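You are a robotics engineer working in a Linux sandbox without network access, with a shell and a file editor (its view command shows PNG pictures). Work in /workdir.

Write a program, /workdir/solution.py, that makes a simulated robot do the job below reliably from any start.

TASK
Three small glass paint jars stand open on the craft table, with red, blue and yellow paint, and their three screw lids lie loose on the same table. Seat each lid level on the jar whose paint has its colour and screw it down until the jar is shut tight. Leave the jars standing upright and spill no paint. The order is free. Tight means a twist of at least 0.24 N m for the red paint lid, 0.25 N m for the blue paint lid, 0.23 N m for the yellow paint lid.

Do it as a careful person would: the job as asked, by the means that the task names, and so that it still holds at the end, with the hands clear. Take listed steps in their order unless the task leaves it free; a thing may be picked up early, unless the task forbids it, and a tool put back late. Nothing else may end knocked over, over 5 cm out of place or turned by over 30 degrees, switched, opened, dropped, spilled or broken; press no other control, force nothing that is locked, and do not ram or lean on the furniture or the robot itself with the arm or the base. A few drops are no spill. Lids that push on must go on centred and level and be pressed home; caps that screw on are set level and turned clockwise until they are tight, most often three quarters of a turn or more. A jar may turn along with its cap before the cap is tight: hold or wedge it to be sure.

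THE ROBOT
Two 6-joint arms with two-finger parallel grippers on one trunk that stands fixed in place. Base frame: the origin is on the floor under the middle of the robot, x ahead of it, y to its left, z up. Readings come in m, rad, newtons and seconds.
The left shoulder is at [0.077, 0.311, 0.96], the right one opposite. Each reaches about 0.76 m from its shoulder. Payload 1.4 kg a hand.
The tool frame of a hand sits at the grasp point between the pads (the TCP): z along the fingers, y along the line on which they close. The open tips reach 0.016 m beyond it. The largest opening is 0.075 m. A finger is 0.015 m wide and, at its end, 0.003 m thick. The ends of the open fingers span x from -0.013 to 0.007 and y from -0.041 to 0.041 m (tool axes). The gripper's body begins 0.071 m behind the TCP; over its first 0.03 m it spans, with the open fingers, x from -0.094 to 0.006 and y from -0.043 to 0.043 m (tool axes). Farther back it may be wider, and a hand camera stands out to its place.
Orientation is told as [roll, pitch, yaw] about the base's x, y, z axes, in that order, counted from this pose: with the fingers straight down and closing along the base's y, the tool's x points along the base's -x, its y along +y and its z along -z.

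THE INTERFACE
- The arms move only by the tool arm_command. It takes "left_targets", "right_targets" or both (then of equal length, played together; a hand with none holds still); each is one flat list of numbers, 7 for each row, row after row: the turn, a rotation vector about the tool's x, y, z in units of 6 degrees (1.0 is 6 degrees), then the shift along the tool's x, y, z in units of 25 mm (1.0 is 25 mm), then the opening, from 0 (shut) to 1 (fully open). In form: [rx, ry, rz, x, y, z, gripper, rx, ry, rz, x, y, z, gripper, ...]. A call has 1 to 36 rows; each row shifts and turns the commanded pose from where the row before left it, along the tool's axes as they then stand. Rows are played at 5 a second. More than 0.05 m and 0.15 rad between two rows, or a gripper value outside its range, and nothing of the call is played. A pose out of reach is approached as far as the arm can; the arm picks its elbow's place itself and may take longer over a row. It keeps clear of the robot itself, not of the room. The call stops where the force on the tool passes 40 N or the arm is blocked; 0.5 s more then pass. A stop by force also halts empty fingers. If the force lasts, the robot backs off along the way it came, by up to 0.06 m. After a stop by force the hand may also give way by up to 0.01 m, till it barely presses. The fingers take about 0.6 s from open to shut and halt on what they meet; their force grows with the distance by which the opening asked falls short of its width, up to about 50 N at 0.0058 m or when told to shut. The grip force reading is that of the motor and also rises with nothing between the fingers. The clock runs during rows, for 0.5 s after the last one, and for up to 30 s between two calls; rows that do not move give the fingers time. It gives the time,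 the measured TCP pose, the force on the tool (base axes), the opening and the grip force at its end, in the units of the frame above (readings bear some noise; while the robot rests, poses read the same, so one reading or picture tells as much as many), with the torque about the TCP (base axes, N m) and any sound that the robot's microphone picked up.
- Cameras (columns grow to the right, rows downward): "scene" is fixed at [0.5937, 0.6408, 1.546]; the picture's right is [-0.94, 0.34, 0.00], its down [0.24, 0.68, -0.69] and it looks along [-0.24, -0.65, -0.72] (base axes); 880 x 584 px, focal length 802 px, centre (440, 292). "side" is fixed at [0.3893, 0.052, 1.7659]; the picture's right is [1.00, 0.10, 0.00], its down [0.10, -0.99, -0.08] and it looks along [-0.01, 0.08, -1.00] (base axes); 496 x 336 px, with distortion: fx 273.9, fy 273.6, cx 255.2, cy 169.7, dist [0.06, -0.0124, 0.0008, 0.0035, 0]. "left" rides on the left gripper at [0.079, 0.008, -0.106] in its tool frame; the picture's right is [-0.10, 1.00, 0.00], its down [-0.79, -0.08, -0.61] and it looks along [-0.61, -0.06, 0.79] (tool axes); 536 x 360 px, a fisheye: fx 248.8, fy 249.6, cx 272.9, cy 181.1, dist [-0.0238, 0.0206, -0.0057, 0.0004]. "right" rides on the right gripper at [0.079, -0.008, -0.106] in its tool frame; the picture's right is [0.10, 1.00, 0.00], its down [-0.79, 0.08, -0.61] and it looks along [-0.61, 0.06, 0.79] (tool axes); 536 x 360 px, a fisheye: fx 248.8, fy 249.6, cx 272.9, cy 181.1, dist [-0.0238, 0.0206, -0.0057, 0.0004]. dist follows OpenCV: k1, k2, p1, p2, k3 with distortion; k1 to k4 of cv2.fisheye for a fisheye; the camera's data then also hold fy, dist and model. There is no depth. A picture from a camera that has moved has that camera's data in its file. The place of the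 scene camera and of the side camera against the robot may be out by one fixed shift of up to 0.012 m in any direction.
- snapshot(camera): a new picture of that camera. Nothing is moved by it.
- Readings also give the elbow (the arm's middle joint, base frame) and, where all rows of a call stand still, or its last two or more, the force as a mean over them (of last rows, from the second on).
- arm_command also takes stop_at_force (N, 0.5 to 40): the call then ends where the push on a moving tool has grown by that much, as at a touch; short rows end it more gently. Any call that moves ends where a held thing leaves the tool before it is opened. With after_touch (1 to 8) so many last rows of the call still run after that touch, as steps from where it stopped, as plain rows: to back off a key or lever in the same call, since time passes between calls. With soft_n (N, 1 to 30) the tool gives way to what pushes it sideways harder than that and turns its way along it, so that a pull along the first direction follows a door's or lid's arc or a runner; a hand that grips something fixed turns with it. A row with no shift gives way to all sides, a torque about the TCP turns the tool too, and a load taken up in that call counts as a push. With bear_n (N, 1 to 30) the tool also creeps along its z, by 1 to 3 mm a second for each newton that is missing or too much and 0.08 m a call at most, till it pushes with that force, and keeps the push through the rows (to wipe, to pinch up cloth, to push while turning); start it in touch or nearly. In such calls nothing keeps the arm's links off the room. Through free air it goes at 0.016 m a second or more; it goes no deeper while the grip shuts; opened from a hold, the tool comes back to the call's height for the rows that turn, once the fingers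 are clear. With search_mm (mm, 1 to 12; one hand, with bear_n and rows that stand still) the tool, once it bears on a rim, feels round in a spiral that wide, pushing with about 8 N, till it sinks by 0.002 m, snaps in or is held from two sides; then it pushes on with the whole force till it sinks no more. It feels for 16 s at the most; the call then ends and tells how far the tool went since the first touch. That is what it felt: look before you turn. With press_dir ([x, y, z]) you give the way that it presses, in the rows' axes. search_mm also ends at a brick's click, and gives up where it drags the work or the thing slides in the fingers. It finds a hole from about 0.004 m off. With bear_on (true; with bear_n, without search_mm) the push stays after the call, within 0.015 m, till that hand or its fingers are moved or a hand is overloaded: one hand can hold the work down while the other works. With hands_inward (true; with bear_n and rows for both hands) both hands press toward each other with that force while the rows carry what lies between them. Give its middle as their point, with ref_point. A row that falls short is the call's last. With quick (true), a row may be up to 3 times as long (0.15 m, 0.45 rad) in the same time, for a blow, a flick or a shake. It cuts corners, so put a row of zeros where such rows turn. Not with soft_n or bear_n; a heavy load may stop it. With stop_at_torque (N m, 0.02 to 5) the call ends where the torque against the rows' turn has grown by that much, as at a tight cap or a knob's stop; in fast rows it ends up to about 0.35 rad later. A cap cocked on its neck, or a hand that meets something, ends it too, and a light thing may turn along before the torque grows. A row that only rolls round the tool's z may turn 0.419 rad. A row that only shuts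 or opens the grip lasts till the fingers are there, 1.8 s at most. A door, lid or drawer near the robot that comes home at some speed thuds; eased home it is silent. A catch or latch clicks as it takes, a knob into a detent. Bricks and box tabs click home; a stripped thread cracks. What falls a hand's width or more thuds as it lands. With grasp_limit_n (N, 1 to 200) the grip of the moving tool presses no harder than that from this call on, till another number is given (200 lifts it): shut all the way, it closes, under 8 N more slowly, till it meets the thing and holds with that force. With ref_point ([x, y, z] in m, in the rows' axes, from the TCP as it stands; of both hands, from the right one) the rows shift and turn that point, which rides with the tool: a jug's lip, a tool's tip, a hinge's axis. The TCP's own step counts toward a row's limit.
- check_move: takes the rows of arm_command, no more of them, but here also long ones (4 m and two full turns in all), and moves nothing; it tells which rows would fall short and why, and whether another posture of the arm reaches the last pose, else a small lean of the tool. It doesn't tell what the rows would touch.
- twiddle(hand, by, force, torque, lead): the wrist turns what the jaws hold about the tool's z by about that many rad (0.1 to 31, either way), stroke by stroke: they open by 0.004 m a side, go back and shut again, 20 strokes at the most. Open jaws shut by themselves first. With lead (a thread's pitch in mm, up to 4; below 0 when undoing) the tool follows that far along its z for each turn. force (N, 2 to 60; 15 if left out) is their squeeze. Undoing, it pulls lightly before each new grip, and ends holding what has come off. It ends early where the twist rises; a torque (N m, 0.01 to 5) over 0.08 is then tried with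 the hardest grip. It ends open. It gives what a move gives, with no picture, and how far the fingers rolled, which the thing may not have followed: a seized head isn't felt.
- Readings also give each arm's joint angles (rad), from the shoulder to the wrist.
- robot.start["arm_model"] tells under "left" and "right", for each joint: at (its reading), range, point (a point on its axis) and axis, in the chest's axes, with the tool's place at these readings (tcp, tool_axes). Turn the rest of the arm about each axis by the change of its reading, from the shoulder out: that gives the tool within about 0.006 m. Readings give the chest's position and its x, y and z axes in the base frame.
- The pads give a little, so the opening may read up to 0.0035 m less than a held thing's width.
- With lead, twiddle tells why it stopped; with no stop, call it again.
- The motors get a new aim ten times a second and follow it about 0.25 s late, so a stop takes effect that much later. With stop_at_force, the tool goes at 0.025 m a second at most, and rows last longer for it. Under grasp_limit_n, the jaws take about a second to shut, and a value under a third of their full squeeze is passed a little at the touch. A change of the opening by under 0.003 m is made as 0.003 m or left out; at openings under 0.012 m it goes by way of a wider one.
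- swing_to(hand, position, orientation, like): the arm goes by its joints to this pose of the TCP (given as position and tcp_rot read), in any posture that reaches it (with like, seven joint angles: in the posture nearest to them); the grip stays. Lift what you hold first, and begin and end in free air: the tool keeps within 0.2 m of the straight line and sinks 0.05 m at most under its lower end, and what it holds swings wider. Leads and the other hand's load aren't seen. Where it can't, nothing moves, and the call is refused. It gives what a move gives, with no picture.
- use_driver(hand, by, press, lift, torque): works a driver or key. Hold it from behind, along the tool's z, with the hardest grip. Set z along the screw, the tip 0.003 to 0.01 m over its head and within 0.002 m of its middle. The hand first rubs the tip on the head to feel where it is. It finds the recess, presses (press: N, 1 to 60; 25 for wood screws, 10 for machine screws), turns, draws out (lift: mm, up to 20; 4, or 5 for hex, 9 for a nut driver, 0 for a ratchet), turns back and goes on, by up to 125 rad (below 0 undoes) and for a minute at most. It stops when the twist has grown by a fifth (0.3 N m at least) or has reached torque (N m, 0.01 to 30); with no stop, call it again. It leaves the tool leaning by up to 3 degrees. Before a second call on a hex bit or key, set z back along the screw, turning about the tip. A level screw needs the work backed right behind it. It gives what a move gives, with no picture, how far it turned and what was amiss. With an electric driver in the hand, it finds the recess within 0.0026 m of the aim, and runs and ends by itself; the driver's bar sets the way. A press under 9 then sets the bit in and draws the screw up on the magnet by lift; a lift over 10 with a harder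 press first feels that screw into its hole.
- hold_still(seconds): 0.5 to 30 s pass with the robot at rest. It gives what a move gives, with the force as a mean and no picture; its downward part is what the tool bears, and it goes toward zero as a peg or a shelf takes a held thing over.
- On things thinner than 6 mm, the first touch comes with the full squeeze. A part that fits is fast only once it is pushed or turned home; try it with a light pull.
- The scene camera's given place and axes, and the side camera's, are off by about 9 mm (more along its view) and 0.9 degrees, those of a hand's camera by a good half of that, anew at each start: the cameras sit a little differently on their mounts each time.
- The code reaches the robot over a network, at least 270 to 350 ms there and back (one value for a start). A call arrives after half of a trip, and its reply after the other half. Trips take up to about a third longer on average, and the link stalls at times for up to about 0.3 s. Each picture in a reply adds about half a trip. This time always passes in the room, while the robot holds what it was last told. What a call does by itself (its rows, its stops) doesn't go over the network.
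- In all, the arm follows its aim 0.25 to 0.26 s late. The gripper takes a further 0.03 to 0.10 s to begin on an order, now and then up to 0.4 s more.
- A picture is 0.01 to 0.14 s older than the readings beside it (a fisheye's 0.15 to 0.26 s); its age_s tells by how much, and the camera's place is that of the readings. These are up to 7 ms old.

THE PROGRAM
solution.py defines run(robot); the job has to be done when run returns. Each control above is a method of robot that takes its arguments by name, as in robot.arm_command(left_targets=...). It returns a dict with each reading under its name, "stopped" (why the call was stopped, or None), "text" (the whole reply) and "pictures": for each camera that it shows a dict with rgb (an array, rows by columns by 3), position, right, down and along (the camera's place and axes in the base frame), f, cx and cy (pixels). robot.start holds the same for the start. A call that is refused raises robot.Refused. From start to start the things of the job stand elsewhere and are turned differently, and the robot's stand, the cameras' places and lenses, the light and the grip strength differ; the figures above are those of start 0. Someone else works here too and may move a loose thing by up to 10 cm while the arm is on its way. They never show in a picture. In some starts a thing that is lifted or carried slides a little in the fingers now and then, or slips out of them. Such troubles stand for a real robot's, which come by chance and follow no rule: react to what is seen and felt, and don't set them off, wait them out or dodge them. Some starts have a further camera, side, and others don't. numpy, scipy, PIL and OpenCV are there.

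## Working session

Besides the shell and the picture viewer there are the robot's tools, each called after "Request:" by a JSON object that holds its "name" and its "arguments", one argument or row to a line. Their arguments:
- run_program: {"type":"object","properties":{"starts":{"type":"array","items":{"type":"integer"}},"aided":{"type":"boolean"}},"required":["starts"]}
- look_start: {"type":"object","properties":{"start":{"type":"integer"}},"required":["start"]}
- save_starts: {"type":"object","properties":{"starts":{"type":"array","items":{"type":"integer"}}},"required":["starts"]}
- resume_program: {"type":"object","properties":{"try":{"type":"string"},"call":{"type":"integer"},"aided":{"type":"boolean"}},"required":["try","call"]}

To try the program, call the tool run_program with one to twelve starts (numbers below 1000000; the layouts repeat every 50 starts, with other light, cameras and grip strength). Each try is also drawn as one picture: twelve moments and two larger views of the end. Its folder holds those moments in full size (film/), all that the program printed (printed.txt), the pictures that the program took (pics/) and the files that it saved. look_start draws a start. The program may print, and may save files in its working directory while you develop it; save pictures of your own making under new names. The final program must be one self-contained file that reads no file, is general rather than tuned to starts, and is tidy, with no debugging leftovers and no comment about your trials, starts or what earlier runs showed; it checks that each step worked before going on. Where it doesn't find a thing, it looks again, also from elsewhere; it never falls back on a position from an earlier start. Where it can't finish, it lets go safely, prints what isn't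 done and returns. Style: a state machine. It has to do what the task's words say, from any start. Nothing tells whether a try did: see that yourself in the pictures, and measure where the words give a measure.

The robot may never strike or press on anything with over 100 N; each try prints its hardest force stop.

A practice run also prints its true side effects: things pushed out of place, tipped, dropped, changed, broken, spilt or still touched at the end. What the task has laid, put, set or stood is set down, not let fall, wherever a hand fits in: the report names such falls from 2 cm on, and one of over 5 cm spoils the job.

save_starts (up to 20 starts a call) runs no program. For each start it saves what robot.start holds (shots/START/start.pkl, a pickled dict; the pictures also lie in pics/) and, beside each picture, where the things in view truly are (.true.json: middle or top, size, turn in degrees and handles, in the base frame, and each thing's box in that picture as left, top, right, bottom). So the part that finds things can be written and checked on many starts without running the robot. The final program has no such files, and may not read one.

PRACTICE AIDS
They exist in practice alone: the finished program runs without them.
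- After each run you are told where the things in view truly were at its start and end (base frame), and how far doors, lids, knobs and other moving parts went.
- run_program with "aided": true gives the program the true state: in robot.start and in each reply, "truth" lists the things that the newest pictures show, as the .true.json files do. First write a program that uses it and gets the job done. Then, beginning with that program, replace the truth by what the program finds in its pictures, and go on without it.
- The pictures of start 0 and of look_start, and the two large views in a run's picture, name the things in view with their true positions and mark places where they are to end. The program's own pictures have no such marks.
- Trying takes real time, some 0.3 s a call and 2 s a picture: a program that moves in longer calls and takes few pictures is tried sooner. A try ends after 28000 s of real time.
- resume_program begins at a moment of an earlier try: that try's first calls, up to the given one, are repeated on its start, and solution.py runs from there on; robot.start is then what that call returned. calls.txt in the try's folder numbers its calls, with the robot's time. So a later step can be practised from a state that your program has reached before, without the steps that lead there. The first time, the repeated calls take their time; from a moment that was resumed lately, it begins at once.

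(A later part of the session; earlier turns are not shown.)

```bash
cd /workdir && cat src/a_head.py src/b_arm.py
```

```text
"""Shuts three open paint jars with their screw lids.

For each colour, one arm brings the jar to the table's near edge, hooks the lid over its neck and
screws it down stroke by stroke, while the other arm holds the jar from the side. The jar then goes
back to where it stood. Every place comes from the hand cameras, and the same pictures calibrate
the arms. Lengths are in metres; headings and tilts are in degrees.
"""
import heapq
from collections import Counter, namedtuple
from contextlib import suppress
from itertools import islice, product

import cv2
import numpy as np
from scipy.ndimage import map_coordinates, uniform_filter1d
from scipy.optimize import least_squares
from scipy.spatial.transform import Rotation
from scipy.special import expit

HUES = {'yellow': (52, 13), 'blue': (215, 22), 'red': (0, 16)}      # middle and half width
UP = np.array([0.0, 0.0, 1.0])
FINGERS_DOWN = np.diag([-1.0, 1.0, -1.0])
FULL_OPENING = 0.075

JAR_RADIUS, JAR_HEIGHT, NECK_RADIUS = 0.026, 0.068, 0.020
LID_RADIUS, LID_HEIGHT = 0.022, 0.015
LID_SEATED, LID_SHUT = 0.067, 0.0645        # height of the lid's middle over the jar's foot


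class Trouble(Exception):
    """A step did not work; the message says how."""
    weight = 1


class Impasse(Trouble):
    """A step cannot work as things stand, so the other colours had better go first."""
    weight = 3


def turn(vector):
    """The rotation matrix of a rotation vector."""
    angle = np.sqrt(vector @ vector) + 1e-12
    x, y, z = vector / angle
    cross = np.array([[0, -z, y], [z, 0, -x], [-y, x, 0]])
    return np.eye(3) + np.sin(angle) * cross + (1 - np.cos(angle)) * cross @ cross


def turn_vector(matrix):
    return Rotation.from_matrix(matrix).as_rotvec()


def square_up(matrix):
    """The rotation matrix nearest to one with rounded entries."""
    u, _, v = np.linalg.svd(matrix)
    return u @ v


def heading_axes(heading, tilt=0.0):
    """The base's axes turned to the heading, with x then raised by the tilt."""
    return turn(np.radians(heading) * UP) @ turn(np.radians([0.0, -tilt, 0.0]))


def tool_axes(heading, tilt):
    """Fingers down and turned to the heading, then swung forward along it by the tilt."""
    return heading_axes(heading, tilt) @ FINGERS_DOWN


def length(vector):
    return float(np.linalg.norm(vector))


def unit(vector):
    return vector / length(vector)


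class Pose(namedtuple('Pose', 'p R')):
    """A place and three axes."""

    @classmethod
    def placing(cls, point, target, axes):
        """The pose with these axes that puts its own point on the target."""
        return cls(target - axes @ point, axes)

    def point(self, local):
        return self.p + np.asarray(local) @ self.R.T

    def local(self, point):
        return (np.asarray(point) - self.p) @ self.R

    def carrying(self, inner):
        return Pose(self.point(inner.p), self.R @ inner.R)

    def seeing(self, other):
        return Pose(self.local(other.p), self.R.T @ other.R)

    def inverse(self):
        return Pose(-self.p @ self.R, self.R.T)

    def raised(self, height):
        return Pose(self.p + height * UP, self.R)

    def toward(self, goal, step, angle, pivot=(0.0, 0.0, 0.0)):
        """Poses up to the goal, with the pivot on a straight line, in steps of at most this size."""
        swing = turn_vector(goal.R @ self.R.T)
        count = int(max(length(goal.p - self.p) / step, length(swing) / angle)) + 1
        first, last = self.point(pivot), goal.point(pivot)
        return [Pose.placing(np.asarray(pivot), first + (last - first) * t, turn(swing * t) @ self.R)
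                for t in np.arange(1, count + 1) / count]


def camera_pose(picture):
    return Pose(np.array(picture['position']), square_up(np.array([picture[k] for k in ('right', 'down', 'along')]).T))


# ---------------------------------------------------------------------------------------- the arms

def ball_row(first, last, radius):
    count = max(2, int(length(np.subtract(last, first)) / max(radius, 0.004)) + 1)
    return np.c_[np.linspace(first, last, count), np.full(count, radius)]


def hand_balls(side):
    """The shut hand as balls (x, y, z, radius) in tool axes, and the way each goes as it opens."""
    finger = [ball_row([back + r, r, z], [0.007 - r, r, z], r) for z, back, r in (
        (0.014, -0.011, 0.002), (0.008, -0.017, 0.002), (0.002, -0.023, 0.003), (-0.005, -0.030, 0.0035),
        (-0.014, -0.038, 0.0045), (-0.024, -0.047, 0.0065), (-0.037, -0.065, 0.009))]
    finger = np.vstack(finger + [ball_row([-0.087, y, -0.054], [0, y, -0.054], 0.008) for y in (0.007, 0.022)])
    body = [ball_row([-0.083, y, -0.072], [-0.005, y, -0.072], 0.012) for y in (-0.033, -0.011, 0.011, 0.033)]
    body += [ball_row([-0.044, 0, -0.10], [-0.044, 0, -0.17], 0.031), [[-0.08, 0, -0.095, 0.018]]]
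    body += [ball_row([-0.015, 0, -0.119], [0.08, side * 0.008, -0.119], 0.006), [[0.089, side * 0.009, -0.119, 0.017]]]
    body = np.vstack(body)
    ways = np.repeat([0.5, -0.5, 0.0], [len(finger), len(finger), len(body)])
    return np.vstack([finger, finger * [1, -1, 1, 1], body]), ways


class Arm:
    """One arm, moved in true poses: what its motors read, corrected by the joints' errors."""

    MOVING = [0, 1, 3, 4, 5, 6]
    WRIST, STRETCH = [-0.044, 0, -0.166], 0.58              # in tool axes, and at most so far from the shoulder
    EASE = np.array([0.09, 0.09, 0.47, 0.09, 0.09, 0.09])   # rad that planned poses leave to each motor's ends
    # Friction holds each joint back by so many rad, and by so many more for each N m that it bears.
    LAG, LAG_BY_LOAD = np.array([2.5, 3.2, 4.2, 4.2, 4.0, 3.8]) * 1e-3, np.array([0, 1.0, 0.5, 2.8, 0, 0]) * 1e-3
    # The errors are six offsets (rad) and the sag of the three pitch joints (rad per N m).
    USUAL_ERROR = np.radians([0, -0.5, 0, 0, -0.4, 0, 0.08, 0.06, 0.45])
    ERROR_SPREAD = np.radians([0.9, 0.9, 0.9, 1.5, 2.0, 2.0, 0.07, 0.1, 0.3])

    def __init__(self, robot, name):
        self.robot, self.name, self.side = robot, name, 1 if name == 'left' else -1
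        model = robot.start['arm_model'][name]
        chest = Pose(np.array(robot.start['chest position']), square_up(np.array(robot.start['chest axes']).T))
        self.rest, self.limits = np.array(model['at'])[self.MOVING], np.array(model['range'])[self.MOVING]
        self.pivots = chest.point(model['point'])[self.MOVING]
        self.axes = np.array([unit(chest.R @ model['axis'][i]) for i in self.MOVING])
        self.tool = chest.carrying(Pose(np.array(model['tcp']), square_up(np.array(model['tool_axes']).T)))
        upper, fore = np.diff(self.pivots[1:4], axis=0)
        self.limits[2, 0] = self.rest[2] - np.arccos(unit(upper) @ unit(fore))      # the elbow ends where it is straight
        self.shape, self.spread = hand_balls(self.side)
        self.error = self.USUAL_ERROR.copy()
        self.read(robot.start)
        self.aim = self.motors          # the joint angles that the motors were last told
        self.fell_short = False         # whether the last call ended short of its rows
        self.opening = min(self.width, FULL_OPENING)
        self.given_mount = self.mount = self.read_pose.seeing(camera_pose(robot.start['pictures'][name]))
        self.held = None                # the thing between the fingers

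    def chain(self, joints):
        """The tool's pose at these joint angles, and each joint's pivot and axis."""
        shift, axes, pivots, lines = np.zeros(3), np.eye(3), [], []
        for pivot, axis, angle in zip(self.pivots, self.axes, joints - self.rest):
            pivots.append(shift + axes @ pivot)
            lines.append(axes @ axis)
            axes = axes @ turn(axis * angle)
            shift = pivots[-1] - axes @ pivot
        return Pose(shift, axes).carrying(self.tool), np.array(pivots), np.array(lines)

    def nearest(self, pose, joints):
        """The joint angles that come nearest to the pose, and by how much they miss it."""
        for _ in range(30):
            now, pivots, axes = self.chain(joints)
            miss = np.r_[pose.p - now.p, 0.2 * turn_vector(pose.R @ now.R.T)]
            if length(miss) < 1e-5:
                break
            slope = np.vstack([np.cross(axes, now.p - pivots).T, 0.2 * axes.T])
            step = slope.T @ np.linalg.solve(slope @ slope.T + 1e-4 * np.eye(6), miss)
            joints = np.clip(joints + step * min(1, 0.5 / np.abs(step).max()), *self.limits.T)
        return joints, length(miss)

    def reach(self, pose):
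        """Joint angles for the pose, or None where it is out of easy reach."""
        if length(pose.point(self.WRIST) - self.pivots[1]) > self.STRETCH:
            return None
        joints, miss = self.nearest(pose, self.rest)
        return joints if miss < 1e-3 and all(self.slack(joints) > self.EASE) else None

    def approach(self, pose, joints):
        """Joint angles for the pose, drawn toward the shoulder as far as the elbow needs to stay bent."""
        inward = unit((self.pivots[0] - pose.p) * [1, 1, 0])
        for back in np.arange(0, 0.3, 0.004):
            found = self.nearest(Pose(pose.p + back * inward, pose.R), joints)[0]
            if self.slack(found)[2] > 0.32:
                break
        return found

    def slack(self, joints):
        """How far each motor is from the nearer of its ends."""
        motors = joints - self.bend(joints)
        return np.minimum(motors - self.limits[:, 0], self.limits[:, 1] - motors)

    def bearing(self, place):
        """The heading from the arm's first joint to the place."""
        return np.degrees(np.arctan2(place[1] - self.pivots[0, 1], place[0] - self.pivots[0, 0]))

    def loads(self, joints):
        """The torque of the arm's own weight on each joint."""
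        pose, pivots, axes = self.chain(joints)
        middles = np.array([(pivots[1] + pivots[2]) / 2, (pivots[2] + pivots[3]) / 2, pivots[4],
                            pose.point([-0.044, 0, -0.11])])
        weights = -9.8 * np.outer([1.2, 0.7, 0.5, 1.0], UP)
        return np.r_[0, [np.cross(middles[i:] - pivots[i + 1], weights[i:]).sum(0) @ axes[i + 1] for i in range(3)], 0, 0]

    def error_slopes(self, joints):
        """How much each joint's true angle changes with each of the arm's errors."""
        return np.c_[np.eye(6), np.diag(self.loads(joints))[:, 1:4]]

    def lag(self, joints):
        return self.LAG + self.LAG_BY_LOAD * np.abs(self.loads(joints))

    def bend(self, motors):
        return self.error_slopes(motors) @ self.error

    @property
    def joints(self):
        return self.motors + self.bend(self.motors)

    @property
    def pose(self):
        return self.chain(self.joints)[0]

    def hand(self, pose, opening):
        """The hand as balls in the base frame."""
        return np.c_[pose.point(self.shape[:, :3] + np.outer(self.spread * opening, [0, 1, 0])), self.shape[:, 3]]

    def body(self, joints, opening):
        """The hand, wrist and forearm as balls in the base frame."""
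        pose, pivots, _ = self.chain(joints)
        wrist = pose.point(self.WRIST)
        motor = unit(pivots[4] - wrist)
        return np.vstack([self.hand(pose, opening), ball_row(wrist + 0.035 * motor, wrist + 0.065 * motor, 0.037),
                          ball_row(0.6 * wrist + 0.4 * pivots[3], pivots[3], 0.042), np.r_[pivots[3], 0.058],
                          ball_row(pivots[3], pivots[2], 0.035)])

    def read(self, reply):
        def reading(what):
            return np.array(reply[f'{self.name}_{what}'])
        self.read_pose = Pose(reading('position'), Rotation.from_euler('xyz', reading('tcp_rot')).as_matrix() @ FINGERS_DOWN)
        self.motors = self.nearest(self.read_pose, reading('joint angles')[self.MOVING])[0]
        self.width, self.twist = float(reading('grip_width')), float(reading('torque')[2])

    def command(self, rows, **options):
        reply = self.robot.arm_command(**{f'{self.name}_targets': [float(x) for x in np.ravel(rows)]}, **options)
        self.read(reply)
        self.fell_short = 'out of reach' in reply['text']
        if reply['stopped'] or self.fell_short:
            self.aim = self.motors
        if reply['stopped']:
            raise Trouble(f'the {self.name} arm was stopped: {reply["stopped"]}')

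    def drive(self, route, touching):
        """Goes through these true joint angles, aiming ahead of each joint by what friction costs it.

        What is missed in free air is made up for in the moves that follow; what is small, only in part.
        """
        mark, lead = self.motors, np.clip((self.aim - self.motors) / self.lag(self.motors), -1, 1)
        told, rows = self.chain(self.aim)[0], []
        for joints in route:
            motors = joints - self.bend(joints - self.bend(joints))
            moves = np.abs(motors - mark) > 1.2e-3
            lead, mark = np.where(moves, np.sign(motors - mark), lead), np.where(moves, motors, mark)
            aim = np.clip(motors + lead * self.lag(motors), *(self.limits + [0.05, -0.05]).T)
            for pose in told.toward(self.chain(aim)[0], 0.045, 0.14):
                step = told.seeing(pose)
                rows.append(np.r_[turn_vector(step.R) / np.radians(6), step.p / 0.025, self.opening / FULL_OPENING])
                told = pose
        for first in range(0, len(rows), 36):
            self.command(rows[first:first + 36])
            if self.fell_short:
                return
        missed = motors - self.motors
        self.aim = aim if touching else aim - missed + 0.65 * np.clip(missed, -0.015, 0.015)

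    def play(self, route, touching=False):
        """Drives along the route, and takes it up again behind a row that fell short."""
        for _ in range(4):
            self.drive(route, touching)
            route = route[np.argmin([length(joints - self.joints) for joints in route]) + 1:]
            if not self.fell_short or not route:
                return
        raise Trouble(f'the {self.name} arm does not get there')

    def follow(self, poses, touching=False):
        route = [self.joints]
        for pose in poses:
            route.append(self.approach(pose, route[-1]))
        self.play(route[1:], touching)

    def move(self, goal, step=0.015, angle=0.08, pivot=(0.0, 0.0, 0.0), touching=False):
        """Goes to the goal in a straight line."""
        self.follow(self.pose.toward(goal, step, angle, pivot), touching)

    def settle(self, goal, **options):
        """Goes to the goal through free air, and tries again while the tool is left well off it."""
        self.move(goal, **options)
        for within in (0.0025, 0.004):
            if length(self.pose.p - goal.p) > within:
                self.move(goal)

    def come_to_rest(self):
        """Waits until the soft joints have stopped creeping."""
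        for _ in range(4):
            before = self.pose
            self.read(self.robot.hold_still(seconds=0.5))
            if length(self.pose.p - before.p) < 0.001:
                break

    def grip(self, opening, force=200):
        self.opening = opening
        self.command([0, 0, 0, 0, 0, 0, opening / FULL_OPENING], grasp_limit_n=force)
```

```bash
cd /workdir && cat src/c_vision.py src/d_map.py
```

```text
# ------------------------------------------------------------------------------------ the pictures

class View:
    """One picture of a hand's fisheye camera."""

    def __init__(self, picture, arm):
        self.arm, self.opening, self.rgb = arm, arm.width, picture['rgb']
        self.focal, self.centre = np.array([picture['f'], picture['fy']]), np.array([picture['cx'], picture['cy']])
        self.lens = np.r_[picture['dist'][3::-1], 1.0]
        self.motors = arm.nearest(camera_pose(picture).carrying(arm.given_mount.inverse()), arm.motors)[0]
        self.slopes = arm.error_slopes(self.motors)
        self.sightings = {}             # for each thing that shows, its site and its sighting

        rows, columns = self.rgb.shape[:2]
        flat = (np.dstack(np.meshgrid(np.arange(columns), np.arange(rows))) - self.centre) / self.focal
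        radius, angles = np.linalg.norm(flat, axis=2) + 1e-9, np.linspace(0, 1.7, 500)
        angle = np.interp(radius, angles * np.polyval(self.lens, angles ** 2), angles)
        self.rays = np.dstack([flat * (np.sin(angle) / radius)[..., None], np.cos(angle)]).astype(np.float32)

        image = self.rgb.astype(np.float32)
        high, low = image.max(2), image.min(2)
        pale = image[(low > 0.6 * np.percentile(low, 90)) & (high < 250) & (high - low < 0.25 * high)]
        if len(pale) > 100:
            cast = np.median(pale / pale.mean(1, keepdims=True), 0)
            image = np.minimum(image / cast, 255 / cast.max())
        image /= np.percentile(image.mean(2), 80)
        self.hue, self.saturation, self.value = cv2.split(cv2.cvtColor(image, cv2.COLOR_RGB2HSV))

    def forget_image(self):
        self.rgb = self.rays = self.hue = self.saturation = self.value = None

    def chain(self):
        return self.arm.chain(self.motors + self.slopes @ self.arm.error)

    @property
    def tool(self):
        return self.chain()[0]

    @property
    def camera(self):
        return self.tool.carrying(self.arm.mount)

    def pixels(self, points):
        """Where points, given in the camera's axes, lie in the picture."""
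        radius = np.hypot(points[..., 0], points[..., 1]) + 1e-12
        angle = np.arctan2(radius, points[..., 2])
        return self.centre + self.focal * points[..., :2] * (angle * np.polyval(self.lens, angle ** 2) / radius)[..., None]

    def paint(self, colour):
        """How saturated each pixel is in this colour, and which pixels have some other colour."""
        middle, width = HUES[colour]
        off = np.abs((self.hue - middle + 180) % 360 - 180)
        ours = off < width + 60 * np.maximum(0.6 - self.saturation, 0)
        return np.where(ours, self.saturation, 0), (off > width + 8) & (self.saturation > 0.35)

    def covered(self):
        """The pixels that show a gripper or nothing at all."""
        dark = (self.value < 0.4) & (self.saturation < 0.35) | (self.value < 0.15)
        dark = cv2.erode(dark.astype(np.uint8), np.ones((3, 3)))
        for outer, inner, _ in finger_edges(self.opening):
            corners = self.pixels(self.arm.mount.local(np.vstack([outer[::-1], inner])))
            corners = np.vstack([corners, corners[[-1, 0]] + [0, 200]])
            cv2.fillPoly(dark, [corners.round().astype(np.int32)], 1)
        return cv2.dilate(dark, np.ones((5, 5))) > 0

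    def outline(self, camera, foot, radius, height):
        """The pixels of an upright cylinder."""
        angles = np.linspace(0, 2 * np.pi, 24)
        ring = foot + radius * np.c_[np.cos(angles), np.sin(angles), 0 * angles]
        points = camera.local(np.vstack([ring, ring + height * UP]))
        mask = np.zeros(self.hue.shape, np.uint8)
        if points[:, 2].min() > 0:
            cv2.fillConvexPoly(mask, cv2.convexHull(self.pixels(points).round().astype(np.int32)), 1)
        return mask > 0


def finger_edges(opening):
    """For each finger, the outer edge, inner edge and tip that its camera sees, in tool axes."""
    z, x = np.linspace(0.013, -0.044, 20), np.linspace(0.003, -0.047, 16)
    thickness = np.interp(z, [-0.044, -0.032, -0.018, -0.006, 0.004, 0.016], [0.02, 0.0151, 0.009, 0.0058, 0.0044, 0.0017])
    knots = [-0.047, -0.034, -0.021, -0.011, 0.003]
    recess = np.interp(x, knots, [0.003, 0.0021, 0.0012, 0.0007, 0])
    depth = np.interp(x, knots, [-0.024, -0.01, 0.004, 0.014, 0.016])
    return [(np.c_[0.007 + 0 * z, side * (opening / 2 + thickness), z], np.c_[x, side * (opening / 2 + recess), depth],
             np.tile([0.0052, side * (opening / 2 + 0.0009), 0.016], (4, 1))) for side in (-1, 1)]


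def find_mount(views):
    """The camera's true pose in the tool, from where the fingers lie in pairs of pictures."""
    given, outlines = views[0].arm.given_mount, []
    for pair in zip(views[::2], views[1::2]):
        grey = np.maximum(*(view.rgb.max(2) for view in pair)).astype(np.float32)
        level = 0.6 * np.percentile(grey[100:300, 100:-100], 75) + 0.4 * np.percentile(grey[200:-20, 150:-150], 15)
        dark = (cv2.resize(grey, None, fx=2, fy=2) < level).astype(np.uint8)
        away = cv2.distanceTransform(1 - dark, cv2.DIST_L2, 5) - cv2.distanceTransform(dark, cv2.DIST_L2, 5) + dark - 0.5
        outlines.append((away / 2, np.vstack([edge for finger in finger_edges(pair[0].opening) for edge in finger])))

    def mount(z):
        return Pose(given.p + 0.005 * z[:3], turn(0.006 * z[3:6]) @ given.R)

    def misses(z):
        spots = [(away, views[0].pixels(mount(z).local(edges))) for away, edges in outlines]
        return np.concatenate([map_coordinates(away, 2 * px[:, ::-1].T + 0.5, order=1, mode='nearest') - 0.3 * (1 + z[6])
                               for away, px in spots] + [0.7 * z] * 2)

    fits = []
    for along in (-2, 0, 2):
        z = np.r_[along * given.R[:, 2], np.zeros(4)]
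        for loss, scale in (('soft_l1', 5), ('cauchy', 2), ('cauchy', 1)):
            fit = least_squares(misses, z, loss=loss, f_scale=scale, max_nfev=25)
            z = fit.x
        fits.append(fit)
    return mount(min(fits, key=lambda fit: fit.cost).x)


def draw(kind, eye, rays, blur):
    """How much paint colour each ray should see on a thing, and how far that can be relied on.

    Eye and rays are in the thing's own axes, which start in the middle of its foot. A 'jar' is open,
    a 'capped' one has its lid on. What shows through a jar's wall depends on its label and on the light.
    """
    x, y, z = rays.T
    level = np.hypot(x, y) + 1e-6
    across = (eye[1] * x - eye[0] * y) / level
    upward = eye[2] * level - z * (eye[0] * x + eye[1] * y) / level
    soft = blur * length(eye - MIDDLE[kind] * UP)

    def outside(radius, low, high):
        rise, squashed = upward - np.clip(upward, low * level, high * level), radius * np.maximum(np.abs(z), 0.03)
        size = np.hypot(across / radius, rise / squashed) + 1e-9
        distance = (size - 1) * size / (np.hypot(across / radius ** 2, rise / squashed ** 2) + 1e-9)
        return np.maximum(distance, np.abs(across) - radius) / soft

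    if kind == 'lid':
        return expit(-outside(0.0215, 0, LID_HEIGHT)), np.ones(len(rays))
    ring = outside(0.0203, 0.054, 0.054)
    solid = 1 - expit(outside(0.0232, 0.037, 0.040)) * (1 - expit(0.0014 / soft - ring) + expit(-0.0014 / soft - ring))
    wall = expit(-outside(0.027, 0, 0.046))
    if kind == 'capped':
        lid = expit(-outside(0.0215, LID_SEATED - LID_HEIGHT / 2 - 0.001, LID_SEATED + LID_HEIGHT / 2 - 0.001))
        solid += (1 - solid) * lid
    bulge = 0.027 * np.sqrt(np.maximum(1 - (across / 0.027) ** 2, 0))
    wall *= expit((0.046 * level + z * bulge - upward) / soft)
    return solid + (1 - solid) * 0.5 * expit(-outside(0.023, 0.008, 0.038)), 1 - 0.9 * wall


MIDDLE = {'lid': LID_HEIGHT / 2, 'jar': 0.046, 'capped': 0.062}     # height of the point that a fit pins down
Sighting = namedtuple('Sighting', 'point spread misfit shown size')


def match(view, colour, kind, guess, hidden, blurs=(0.011, 0.005, 0.0025)):
    """Fits a thing's drawing to the picture, starting from the guessed pose of its foot.

    Gives its middle and that point's covariance in the camera's axes, the share of the drawing that
    does not agree, the share that is in view, and its size against the size expected at the guess.
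    """
    saturation, foreign = view.paint(colour)
    usable = ~hidden & ~foreign
    guess = view.camera.seeing(guess)
    middle = start = guess.point(MIDDLE[kind] * UP)
    span, sight = (0.032 if kind == 'lid' else 0.048), unit(start)

    def drawing(at, rays, blur):
        return draw(kind, MIDDLE[kind] * UP - at @ guess.R, rays, blur)

    for blur in blurs:
        near = view.rays @ unit(middle).astype(np.float32) > np.cos(min(span / length(middle) + 2 * blur, 1))
        stride = 1 + int(near.sum() * blur / 15)
        rays, seen = view.rays[near & usable][::stride] @ guess.R, saturation[near & usable][::stride]
        if (seen > 0.3).sum() < 15:
            return None
        full = np.percentile(seen[seen > 0.3], 70)
        none = np.clip(np.percentile(seen, 25) + 0.05, 0.12 * full, 0.4 * full)
        seen = np.clip((seen - none) / (0.8 * full - none), 0, 1)
        hold = np.outer(sight, sight) / ((0.004 if blur > 0.01 else 0.04) * length(start)) ** 2
        for _ in range(8):
            drawn, trust = drawing(middle, rays, blur)
            slope = np.array([drawing(middle + 1e-4 * axis, rays, blur)[0] - drawn for axis in np.eye(3)]).T / 1e-4
            weight = 2 * stride * trust ** 2 / np.maximum(1, np.abs(drawn - seen) / 0.3)
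            firmness = slope.T @ (slope * weight[:, None]) + hold + np.eye(3) / 0.02 ** 2
            step = np.linalg.solve(firmness, slope.T @ (weight * (seen - drawn)) + hold @ (start - middle))
            middle = middle + step * min(1, 0.008 / (length(step) + 1e-9))
            if length(step) < 0.1 * blur * length(middle):
                break
    drawn, trust = drawing(middle, rays, blur)
    close = np.minimum(5 * drawing(middle, rays, 0.012)[0], 1)
    misfit = (trust * close * np.abs(drawn - seen)).sum() / (drawn.sum() + 1)
    grid = np.linspace(-1.2 * span, 1.2 * span, 25)
    sideways = unit(np.cross(middle, [0, 1, 0]))
    probes = middle + (grid[:, None, None] * sideways + grid[:, None] * np.cross(unit(middle), sideways)).reshape(-1, 3)
    share = np.prod(drawing(middle, probes / np.linalg.norm(probes, axis=1)[:, None] @ guess.R, blur), axis=0)
    open_ = map_coordinates(usable.astype(np.float32), view.pixels(probes)[:, ::-1].T, order=0)
    return Sighting(middle, np.linalg.inv(firmness), misfit, share @ open_ / share.sum(), length(start) / length(middle))


# ----------------------------------------------------------------------------------------- the map

class Thing:
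    """A jar or a lid."""

    def __init__(self, colour, kind):
        self.colour, self.kind = colour, kind
        self.site = None                # None while its place is unknown
        self.seen = None                # its foot as the newest picture showed it, if that did
        self.missing = True             # whether it has yet to be found, or found again
        self.on_table = True

    def __str__(self):
        return f'the {self.colour} {"lid" if self.kind == "lid" else "jar"}'

    @property
    def radius(self):
        return LID_RADIUS if self.kind == 'lid' else JAR_RADIUS

    @property
    def height(self):
        return {'lid': LID_HEIGHT, 'jar': JAR_HEIGHT, 'capped': LID_SEATED + LID_HEIGHT / 2}[self.kind]

    def expect_at(self, place):
        """Starts a new site, so that older pictures no longer speak for its place."""
        self.site = Site(np.r_[place[:2], MIDDLE[self.kind]])


class Site:
    """Where a thing stands for a while: the x and y of its axis, and its middle's height over the table."""

    def __init__(self, place):
        self.place, self.first = place, place.copy()


Find = namedtuple('Find', 'view sighting place doubt')


class Map:
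    """The table and the things on it, adjusted together with the arms' errors to all pictures so far."""

    TABLE_HEIGHT, TABLE_SPREAD = 0.76, 0.005        # where the search for the table's top begins
    WORK_DEPTH = 0.37                               # things are looked for so far from the near edge
    PLAY = np.radians([0.12, 0.06, 0.06, 0.12, 0.2, 0.2])       # of each joint, from picture to picture

    def __init__(self, arms):
        self.arms, self.views = arms, []
        self.top = self.TABLE_HEIGHT
        self.edge = self.slant = None               # the near edge's x in front of the robot, and its slope along y
        self.jars = {colour: Thing(colour, 'jar') for colour in HUES}
        self.lids = {colour: Thing(colour, 'lid') for colour in HUES}

    @property
    def things(self):
        """All that stands on the table; the lids come first, as they are the easier to tell."""
        return [thing for thing in (*self.lids.values(), *self.jars.values()) if thing.on_table]

    def foot(self, thing):
        return np.r_[thing.site.place[:2], self.top]

    def edge_in(self, view):
        """Two points on the table's near edge: the last strong step from dim to white that runs about along y."""
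        camera, (x, y) = view.camera, np.meshgrid(np.arange(0.18, 0.5, 0.001), np.arange(-0.2, 0.21, 0.01))
        white, lines = np.where(view.covered(), np.nan, view.value * (1 - view.saturation)), {}
        for slant in np.linspace(-0.2, 0.2, 41):
            points = np.dstack([x + slant * y, y + camera.p[1], np.full(x.shape, self.top)])
            along = map_coordinates(white, view.pixels(camera.local(points))[..., ::-1].transpose(2, 0, 1), order=1, cval=np.nan)
            rise = along[:, 6:] - along[:, :-6]
            known = np.isfinite(rise).sum(0) > len(y) / 3
            lines[slant] = np.zeros(len(known))
            lines[slant][known] = np.nanpercentile(rise[:, known], 35, axis=0)
        slant, steps = max(lines.items(), key=lambda line: line[1].max())
        peaks = [i for i in range(3, len(steps) - 3)
                 if steps[i] == steps[i - 3:i + 4].max() and steps[i] > max(0.05, 0.45 * steps.max())]
        return [(x[0, i + 3] + slant * aside, camera.p[1] + aside) for i in peaks[-1:] for aside in (-0.1, 0.1)]

    def find_edge(self, views):
        points = np.array([point for view in views for point in self.edge_in(view)])
        if len(points):
            self.slant, self.edge = np.polyfit(points[:, 1], points[:, 0], 1)

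    def depth(self, places):
        """How far the places lie beyond the table's near edge."""
        return places[..., 0] - self.edge - self.slant * places[..., 1]

    def hidden_from(self, view, thing):
        """The pixels that tell nothing about this thing: grippers, things in front, things of its colour."""
        camera, hidden = view.camera, view.covered()
        for other in self.things:
            if other is not thing and not other.missing:
                in_front = thing.site and length(self.foot(other) - camera.p) < length(self.foot(thing) - camera.p)
                if other.colour == thing.colour or in_front:
                    hidden |= view.outline(camera, self.foot(other), other.radius + 0.002, other.height)
        held = view.arm.held
        if held and held is not thing:
            hidden |= view.outline(camera, view.tool.point([0, 0, 0.011]) - 0.012 * UP, 0.027, 0.024)
        return hidden

    def on_plane(self, camera, point, height):
        """Where the ray through a point in the camera's axes comes to this height over the table."""
        ray = camera.R @ unit(point)
        return camera.p + ray * (self.top + height - camera.p[2]) / min(ray[2], -0.02)

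    def doubt(self, view, thing, sighting):
        """How ill the sighting agrees with the thing's looks, and with its size if it stands on the table."""
        camera, size = view.camera, sighting.size
        if (camera.R @ unit(sighting.point))[2] < -0.25:
            size = length(self.on_plane(camera, sighting.point, MIDDLE[thing.kind]) - camera.p) / length(sighting.point)
        return np.hypot(sighting.misfit / (0.16 if thing.kind == 'lid' else 0.22), (size - 1) / 0.12)

    def at_site(self, view, thing, hidden):
        """The sighting of the thing where it is expected, or None."""
        sighting = match(view, thing.colour, thing.kind, Pose(self.foot(thing), np.eye(3)), hidden)
        return sighting if sighting and sighting.shown > 0.5 and self.doubt(view, thing, sighting) < 1.3 else None

    def finds(self, view, thing, hidden):
        """All that looks like the thing on the near part of the table."""
        camera, found = view.camera, []
        blobs = cv2.morphologyEx((view.paint(thing.colour)[0] > 0.33) & ~hidden * np.uint8(1), cv2.MORPH_CLOSE, np.ones((3, 3)))
        inward = cv2.GaussianBlur(cv2.distanceTransform(blobs, cv2.DIST_L2, 5), (0, 0), 1.5)
        for _ in range(16):
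            row, column = np.unravel_index(inward.argmax(), inward.shape)
            if inward[row, column] < 3:
                break
            cv2.circle(inward, (int(column), int(row)), int(1.6 * inward[row, column]) + 3, 0, -1)
            place = self.on_plane(camera, view.rays[row, column], MIDDLE[thing.kind])
            if 0 < self.depth(place) < self.WORK_DEPTH and length(place - camera.p) < 0.52:
                sighting = match(view, thing.colour, thing.kind, Pose(np.r_[place[:2], self.top], np.eye(3)), hidden)
                if sighting and sighting.shown > 0.65 and self.doubt(view, thing, sighting) < 1.1:
                    place = self.on_plane(camera, sighting.point, MIDDLE[thing.kind])
                    found.append(Find(view, sighting, place, self.doubt(view, thing, sighting)))
        return found

    def lay_out(self, views):
        """Puts each thing where the pictures together speak for it most."""
        def backers(place):
            near = sorted((find for find in found if length(find.place - place) < 0.045), key=lambda find: -find.doubt)
            return {find.view: find for find in near}.values()

        def weight(find):
            return (1.2 - find.doubt) / length(find.sighting.point) ** 2

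        self.views = list(views)
        for thing in self.things:
            found = [find for view in views for find in self.finds(view, thing, self.hidden_from(view, thing))]
            if found:
                best = max((backers(find.place) for find in found), key=lambda finds: sum(map(weight, finds)))
                thing.expect_at(np.average([find.place for find in best], 0, list(map(weight, best))))
                thing.missing = False
                for find in best:
                    find.view.sightings[thing] = thing.site, find.sighting
                self.adjust()
        for view, thing in product(views, self.things):
            sighting = thing.site and self.at_site(view, thing, self.hidden_from(view, thing))
            if sighting:
                view.sightings[thing] = thing.site, sighting
        self.adjust()

    def in_plain_view(self, view, thing, hidden):
        """Whether the picture would have to show the thing, if it stood on its site."""
        camera, foot = view.camera, self.foot(thing) + (MIDDLE[thing.kind] - 0.007) * UP
        inside = view.outline(camera, foot, thing.radius, 0.014)
        cut = inside[[0, -1]].any() or inside[:, [0, -1]].any()
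        near = length(foot - camera.p) < 0.4 and unit(foot - camera.p)[2] < -0.4
        return near and inside.any() and not cut and hidden[inside].mean() < 0.2

    def spot(self, view, thing):
        """The thing's sighting in the picture, at its site or elsewhere, or None."""
        def doubt(find):
            return find.doubt + (thing.site is not None and 2 * max(length((find.place - thing.site.place)[:2]) - 0.12, 0))

        hidden = self.hidden_from(view, thing)
        sighting = thing.site and self.at_site(view, thing, hidden)
        if not sighting and (thing.missing or self.in_plain_view(view, thing, hidden)):
            thing.missing = True
            find = min(self.finds(view, thing, hidden), key=doubt, default=None)
            if find and doubt(find) < 1:
                thing.expect_at(find.place)
                sighting = find.sighting
        return sighting

    def take_in(self, view):
        """Finds the things in the picture and adjusts the map to it."""
        for thing in self.things:
            thing.seen, sighting = None, self.spot(view, thing)
            if sighting:
                thing.missing, view.sightings[thing] = False, (thing.site, sighting)
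        self.views.append(view)
        self.adjust()
        camera = view.camera
        for thing, (site, sighting) in view.sightings.items():
            ray, middle = camera.R @ unit(sighting.point), site.place + self.top * UP
            distance = ray @ (middle - camera.p)
            place = camera.p + distance * ray
            if ray[2] < -0.25 and length(place - middle) > (0.003 + 0.008 * distance if distance < 0.33 else 0.02):
                place = self.on_plane(camera, sighting.point, MIDDLE[thing.kind])
                thing.expect_at(place)
                view.sightings[thing] = thing.site, sighting
            thing.seen = place - thing.site.place[2] * UP

    def adjust(self):
        """Bundle adjustment of both arms' errors, the table's height and all sites to the bearings seen."""
        views = [view for view in self.views if view.sightings]
        sites = list(dict.fromkeys(site for view in views for site, _ in view.sightings.values()))
        usual = np.concatenate([Arm.USUAL_ERROR] * 2 + [[self.TABLE_HEIGHT]] + [site.first for site in sites])
        spread = np.concatenate([Arm.ERROR_SPREAD] * 2 + [[self.TABLE_SPREAD]] + [[0.05, 0.05, 0.0007]] * len(sites))
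        for tolerance in (20, 6, 3, 2):
            state = np.concatenate([arm.error for arm in self.arms] + [[self.top]] + [site.place for site in sites])
            firmness, pull = np.diag(spread ** -2.0), (usual - state) / spread ** 2
            for view in views:
                tool, pivots, axes = view.chain()
                camera, first = tool.carrying(view.arm.mount), 9 * self.arms.index(view.arm)
                count = 2 * len(view.sightings)
                slope, by_joint = np.zeros((count, len(state))), np.zeros((count, 6))
                miss, noise = np.zeros(count), np.zeros((count, count))
                for i, (site, sighting) in enumerate(view.sightings.values()):
                    rows, column = slice(2 * i, 2 * i + 2), 19 + 3 * sites.index(site)
                    middle, ray = site.place + self.top * UP, unit(sighting.point)
                    sideways = unit(np.cross(ray, [0, 1, 0]))
                    across = np.array([sideways, np.cross(ray, sideways)])
                    plane, distance = across @ camera.R.T, length(middle - camera.p)
                    miss[rows] = plane @ (camera.p - middle)
                    by_joint[rows] = -plane @ np.cross(axes, middle - pivots).T
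                    slope[rows, column:column + 3], slope[rows, 18] = plane, plane[:, 2]
                    noise[rows, rows] = across @ sighting.spread @ across.T + np.eye(2) * (0.0003 ** 2 + (0.0015 * distance) ** 2)
                    noise[rows, rows] *= 1 + (length(miss[rows]) / (0.0005 + 0.002 * distance) / tolerance) ** 4
                slope[:, first:first + 9] = by_joint @ view.slopes
                weighted = np.linalg.solve(noise + by_joint * self.PLAY ** 2 @ by_joint.T, slope).T
                firmness += weighted @ slope
                pull += weighted @ miss
            state += np.linalg.solve(firmness, pull)
            self.arms[0].error, self.arms[1].error, self.top = state[:9], state[9:18], state[18]
            for site, place in zip(sites, state[19:].reshape(-1, 3)):
                site.place = place
```

```bash
cd /workdir && cat src/e_plan.py
```

```text
# ------------------------------------------------------------------------------------- the planner

STROKE = 26                     # the turning hand swings this far to either side
STROKE_OPENING = 0.057
LIFTS = 0.007, 0.035, 0.085     # things are carried between the others, over the lids or over the jars
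HOOK_TILT = 22                  # by this much the lid leans while it is hooked over the neck

Trip = namedtuple('Trip', 'grasp lift path')            # the path lists places of the thing's foot
Station = namedtuple('Station', 'turner holder heading tilt room')


class Grasp(namedtuple('Grasp', 'arm swing tilt point height opening')):
    """A hand on a thing, with its point at this height, swung away from the arm's own bearing."""

    def heading(self, foot):
        return self.arm.bearing(foot) + self.swing

    def pose(self, foot):
        return Pose.placing(np.array(self.point), foot + self.height * UP, tool_axes(self.heading(foot), self.tilt))


def holding_pose(foot, heading, tilt):
    """The hand that holds a jar low down from the side; its camera hangs beside the table."""
    return Pose.placing(np.array([-0.002, 0, 0.0115]), foot + 0.0145 * UP, tool_axes(heading, tilt))


def turning_pose(foot, heading):
    """The hand around a seated lid, leaning away from the hand that holds the jar."""
    return Pose.placing(np.array([0.003, 0, 0.009]), foot + 0.071 * UP, tool_axes(heading, -10))


def box_gap(balls, low, high):
    outside = np.maximum(np.maximum(low - balls[:, :3], balls[:, :3] - high), 0)
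    return (np.linalg.norm(outside, axis=1) - balls[:, 3]).min(initial=1)


def level(points):
    """The x and y of points, as complex numbers."""
    return points[..., 0] + 1j * points[..., 1]


class Planner:
    """Chooses grasps, ways and places on the map. A goal is an x, a y and the cost of ending there."""

    BEAM = np.array([[-0.2, -0.44, 0.776], [0.157, 0.44, 0.843]])       # the robot's own cross beam
    GUARD = 0.004               # the arm refuses to come nearer to the beam, going by its readings
    HEADROOM = 0.095            # over the table, a hand this high clears every jar
    CELL = 0.01

    def __init__(self, world):
        self.map = world
        self.whim, self.dice = 0.0, np.random.default_rng(0)
        self.shunned = []           # places at which a jar could not be held

    def chance(self):
        """A random cost, so that what has failed is tried differently the next time."""
        return self.whim * self.dice.random()

    def partner(self, arm):
        return next(other for other in self.map.arms if other is not arm)

    def gaps(self, balls, skip, shifts=np.zeros(1), turns=np.ones(1)):
        """The balls' least distance from the things on the table, for each turn and shift along it."""
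        balls = balls[balls[:, 2] - balls[:, 3] < self.map.top + self.HEADROOM]
        places, least = np.outer(turns, level(balls)) + shifts[:, None], np.full(len(shifts), 0.03)
        for thing in self.map.things:
            if thing.site and thing is not skip:
                beside = np.abs(places - level(thing.site.place)) - thing.radius
                above = balls[:, 2] - self.map.top - thing.height
                gap = np.hypot(np.maximum(beside, 0), np.maximum(above, 0)) - balls[:, 3]
                least = np.minimum(least, gap.min(1, initial=1))
        return least

    def room(self, arm, pose, opening, skip):
        """The arm's least distance from the things, the table's edge and the beam; negative if it has none."""
        balls = arm.hand(pose, opening)
        low = balls[(balls[:, 2] - balls[:, 3] < self.map.top + 0.005) & (balls[:, 3] > 0.005)]
        low[:, 0] = self.map.depth(low)
        table = box_gap(low, np.array([0, -2, 0]), np.array([2, 2, self.map.top + 0.005])) - 0.002
        joints = arm.reach(pose) if table > 0 else None
        if joints is None:
            return -1
        balls, as_read = arm.body(joints, opening), arm.body(joints - arm.bend(joints), opening)
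        return min(self.gaps(balls, skip)[0], table, box_gap(balls, *self.BEAM), box_gap(as_read, *self.BEAM) - self.GUARD)

    def overhead(self, arm, pose):
        """The pose, raised as far as the hand needs to clear every jar."""
        balls = arm.hand(pose, FULL_OPENING)
        return pose.raised(max(0, self.map.top + self.HEADROOM - (balls[:, 2] - balls[:, 3]).min()))

    def route(self, arm, goal):
        """True joint angles that lead straight up, across and straight down to the goal."""
        def along(poses):
            for pose in poses:
                route.append(arm.approach(pose, route[-1]))

        route, over = [arm.joints], self.overhead(arm, goal)
        along(arm.pose.toward(self.overhead(arm, arm.pose), 0.02, 0.1))
        first, last = route[-1], arm.approach(over, arm.rest)
        count = int(max(np.abs(last - first).max() / 0.09, length(over.p - arm.chain(first)[0].p) / 0.035)) + 1
        for joints in np.linspace(first, last, count + 1)[1:]:
            route.append(arm.approach(self.overhead(arm, arm.chain(joints)[0]), joints))
        along(over.toward(goal, 0.02, 0.1))
        return route[1:]

    def grasps(self, thing, arms, steepest, goals):
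        """The ways to take the thing that also reach a good goal, those with most room and best view first."""
        foot, options = self.map.foot(thing), []
        good = [np.r_[goal[:2], foot[2]] for goal in goals if goal[2] < goals[:, 2].min() + 0.3]
        for arm, tilt, swing, narrowed in product(arms, range(5, steepest + 1, 8), range(-90, 91, 15), (0, 0.006)):
            if thing.kind == 'lid':
                grasp = Grasp(arm, swing, tilt, (-0.002, 0, 0.016), 0.0025 + 0.009 * np.sin(np.radians(tilt)), 0.064 - narrowed)
            else:
                grasp = Grasp(arm, swing, tilt, (-0.002, 0, 0), 0.04, 0.072 - narrowed)
            gap = self.gaps(arm.hand(grasp.pose(foot), grasp.opening), thing)[0]
            if gap > 0.003:
                sight = ball_row(grasp.pose(foot).raised(0.03).point(arm.mount.p), foot + MIDDLE[thing.kind] * UP, 0.01)
                cost = 0.6 / (1 + (gap / 0.008) ** 2) + 0.25 * (self.gaps(sight, thing)[0] < 0) + 40 * narrowed
                cost += tilt / 100 + abs(swing) / 400 + length(foot - arm.pivots[0]) / 3
                options.append((cost + self.chance(), grasp))
        for _, grasp in sorted(options, key=lambda option: option[0]):
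            arm, end = grasp.arm, min(good, key=lambda place: length(place - grasp.arm.pivots[0]))
            poses = [grasp.pose(end), self.overhead(arm, grasp.pose(end)), self.overhead(arm, grasp.pose(foot))]
            if all(arm.reach(pose) is not None for pose in poses) and self.room(arm, grasp.pose(foot), grasp.opening, thing) > 0.003:
                yield grasp

    def tolls(self, thing, grasp, lift):
        """What it costs to carry the thing over each free cell of a grid that starts at its foot."""
        arm, foot, edge = grasp.arm, self.map.foot(thing), self.map.edge
        cells = [(0, 0)] + [(i, j) for i in range(-45, 46) for j in range(-80, 81)
                            if edge < foot[0] + i * self.CELL < edge + Map.WORK_DEPTH and abs(foot[1] + j * self.CELL) < 0.42]
        places = level(foot + self.CELL * np.c_[cells, np.zeros(len(cells))])
        outward = places - level(arm.pivots[0])
        turns = np.exp(1j * (np.angle(outward) - np.angle(outward[0])))
        rim = (thing.radius - 0.001) * np.exp(1j * np.arange(12) * np.pi / 6)
        rim = np.c_[foot[0] + rim.real, foot[1] + rim.imag, np.full((12, 2), [foot[2] + lift + 0.002, 0.002])]
        balls = np.vstack([arm.hand(grasp.pose(foot + lift * UP), 2 * thing.radius), rim, rim.mean(0)])
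        gaps = self.gaps(balls, thing, places - turns * places[0], turns)

        away, spare = unit((foot - arm.pivots[0]) * [1, 1, 0]), 0.0
        while arm.reach(grasp.pose(foot + (spare + 0.01) * away)) is not None:
            spare += 0.01
        free = (gaps > min(0.005, gaps[0] - 0.0005)) & (np.abs(outward) < np.abs(outward[0]) + spare + 0.004)
        depth = places.real - edge
        tolls = 1 + (0.012 / np.maximum(gaps, 0.001)) ** 3 + 300 * np.abs(depth - np.clip(depth, 0.045, 0.25))
        return {cell: toll for cell, toll, is_free in zip(cells, tolls, free) if is_free}

    def way(self, thing, grasp, lift, goals):
        """The roomiest short path to one of the goals, or None."""
        arm, foot, tolls = grasp.arm, self.map.foot(thing), self.tolls(thing, grasp, lift)
        costs, parents, queue = {}, {}, [(0.0, (0, 0), None)]
        while queue:
            cost, cell, parent = heapq.heappop(queue)
            if cell not in costs:
                costs[cell], parents[cell] = cost, parent
                for i, j in product((-1, 0, 1), repeat=2):
                    near = cell[0] + i, cell[1] + j
                    if near in tolls and near not in costs:
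                        heapq.heappush(queue, (cost + self.CELL * (i * i + j * j) ** 0.5 * tolls[near], near, cell))

        ends = [(tuple(np.round((goal[:2] - foot[:2]) / self.CELL).astype(int)), goal) for goal in goals]
        ends = sorted((end for end in ends if end[0] in costs), key=lambda end: costs[end[0]] + end[1][2])
        for cell, goal in ends[:6]:
            last, steps = np.r_[goal[:2], foot[2]], []
            while cell:
                steps, cell = [foot + self.CELL * np.r_[cell, 0]] + steps, parents[cell]
            path = uniform_filter1d(np.array([foot] + steps[:-1] + [last] * 2), 3, axis=0, mode='nearest')[1:]
            checks = [(place + lift * UP, 2 * thing.radius) for place in path[4::5]] + [(last, grasp.opening)]
            clear = all(self.room(arm, grasp.pose(place), opening, thing) > 0.003 for place, opening in checks)
            if clear and arm.reach(self.overhead(arm, grasp.pose(last))) is not None:
                return path
        return None

    def trip(self, thing, goals, arms, lifts=LIFTS, steepest=45):
        """How to carry the thing to one of the goals, as low over the table as there is a way; or None."""
        if not goals:
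            return None
        grasps = list(islice(self.grasps(thing, arms, steepest, np.array(goals)), 21))
        for lift, grasp in product(lifts, grasps[:3] + grasps[3::3]):
            path = self.way(thing, grasp, lift, goals)
            if path is not None:
                return Trip(grasp, lift, path)
        return None

    def station(self, turner, jar, foot, margin):
        """How one hand can hold the jar on this foot while the other turns its lid, or None."""
        holder, options = self.partner(turner), []
        if not 0.032 < self.map.depth(foot) < 0.12 or any(length(foot - place) < 0.025 for place in self.shunned):
            return None
        for tilt in (82, 78, 74, 71, 69):
            for heading in turner.side * np.arange(30, 63, 2):
                room = self.room(holder, holding_pose(foot, heading, tilt), FULL_OPENING, jar)
                if room > margin:
                    options.append(Station(turner, holder, heading, tilt, room))
            if any(option.room > 0.01 for option in options):
                break
        for option in sorted(options, key=self.doubt):
            if all(self.room(turner, turning_pose(foot, option.heading + swing), STROKE_OPENING, jar) > margin
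                   for swing in (-STROKE, STROKE)):
                return option
        return None

    @staticmethod
    def doubt(station):
        """The flatter the holding hand lies, the more room it leaves for the turning one."""
        return ((82 - station.tilt) / 16) ** 2 + (0.004 / station.room) ** 2 + abs(station.heading) / 1000

    def free_places(self, thing, places, distance):
        """Those of the places that keep this distance from all other things."""
        others = [other.site.place[:2] for other in self.map.things if other.site and other is not thing]
        return [place for place in places if all(length(place - other) > distance for other in others)]

    def work_places(self, turner, jar):
        """Goals for the jar along the table's edge, on the side of the arm that is to turn its lid."""
        ys = turner.side * np.arange(0.06, 0.35, 0.03)
        places = self.free_places(jar, np.c_[self.map.edge + self.map.slant * ys + 0.055, ys], 0.08)
        stations = [self.station(turner, jar, np.r_[place, self.map.top], 0.006) for place in places]
        return [np.r_[place, 2 * self.doubt(station)] for place, station in zip(places, stations) if station]

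    def places_round(self, thing, centre, nearest, farthest, apart=0.056):
        """Goals for the thing on a ring about the centre."""
        offsets = np.arange(-farthest, farthest + 0.005, 0.01)
        places = self.free_places(thing, centre[:2] + list(product(offsets, repeat=2)), apart)
        return [np.r_[place, 20 * length(place - centre[:2])] for place in places
                if nearest <= length(place - centre[:2]) <= farthest and self.map.depth(place) > 0.035]

    def free_foot(self, thing, grasp, near):
        """The nearest place at which the held thing can be set down."""
        for goal in sorted(self.places_round(thing, near, 0, 0.15, apart=0.08), key=lambda goal: goal[2]):
            foot = np.r_[goal[:2], self.map.top]
            if self.room(grasp.arm, grasp.pose(foot), grasp.opening, thing) > 0.004:
                return foot
        return np.r_[near[:2], self.map.top]

    def hook_heading(self, grasp, jar):
        """The heading along which the held lid is hooked over the jar's neck, or None."""
        arm, foot = grasp.arm, self.map.foot(jar)
        for swing in sorted(range(-60, 61, 15), key=lambda swing: abs(swing) / 300 + self.chance()):
            heading = np.clip(arm.bearing(foot) + swing, -70, 70)
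            poses = [Pose(foot + heading_axes(heading) @ place, tool_axes(heading, grasp.tilt + lean)) for place, lean in (
                ((0, 0, 0.074), 0), ((-0.01, 0, 0.082), HOOK_TILT), ((-0.022, 0, 0.1), HOOK_TILT), ((-0.01, 0, 0.12), HOOK_TILT))]
            if all(self.room(arm, pose, grasp.opening, jar) > 0.008 for pose in poses):
                return heading
        return None
```

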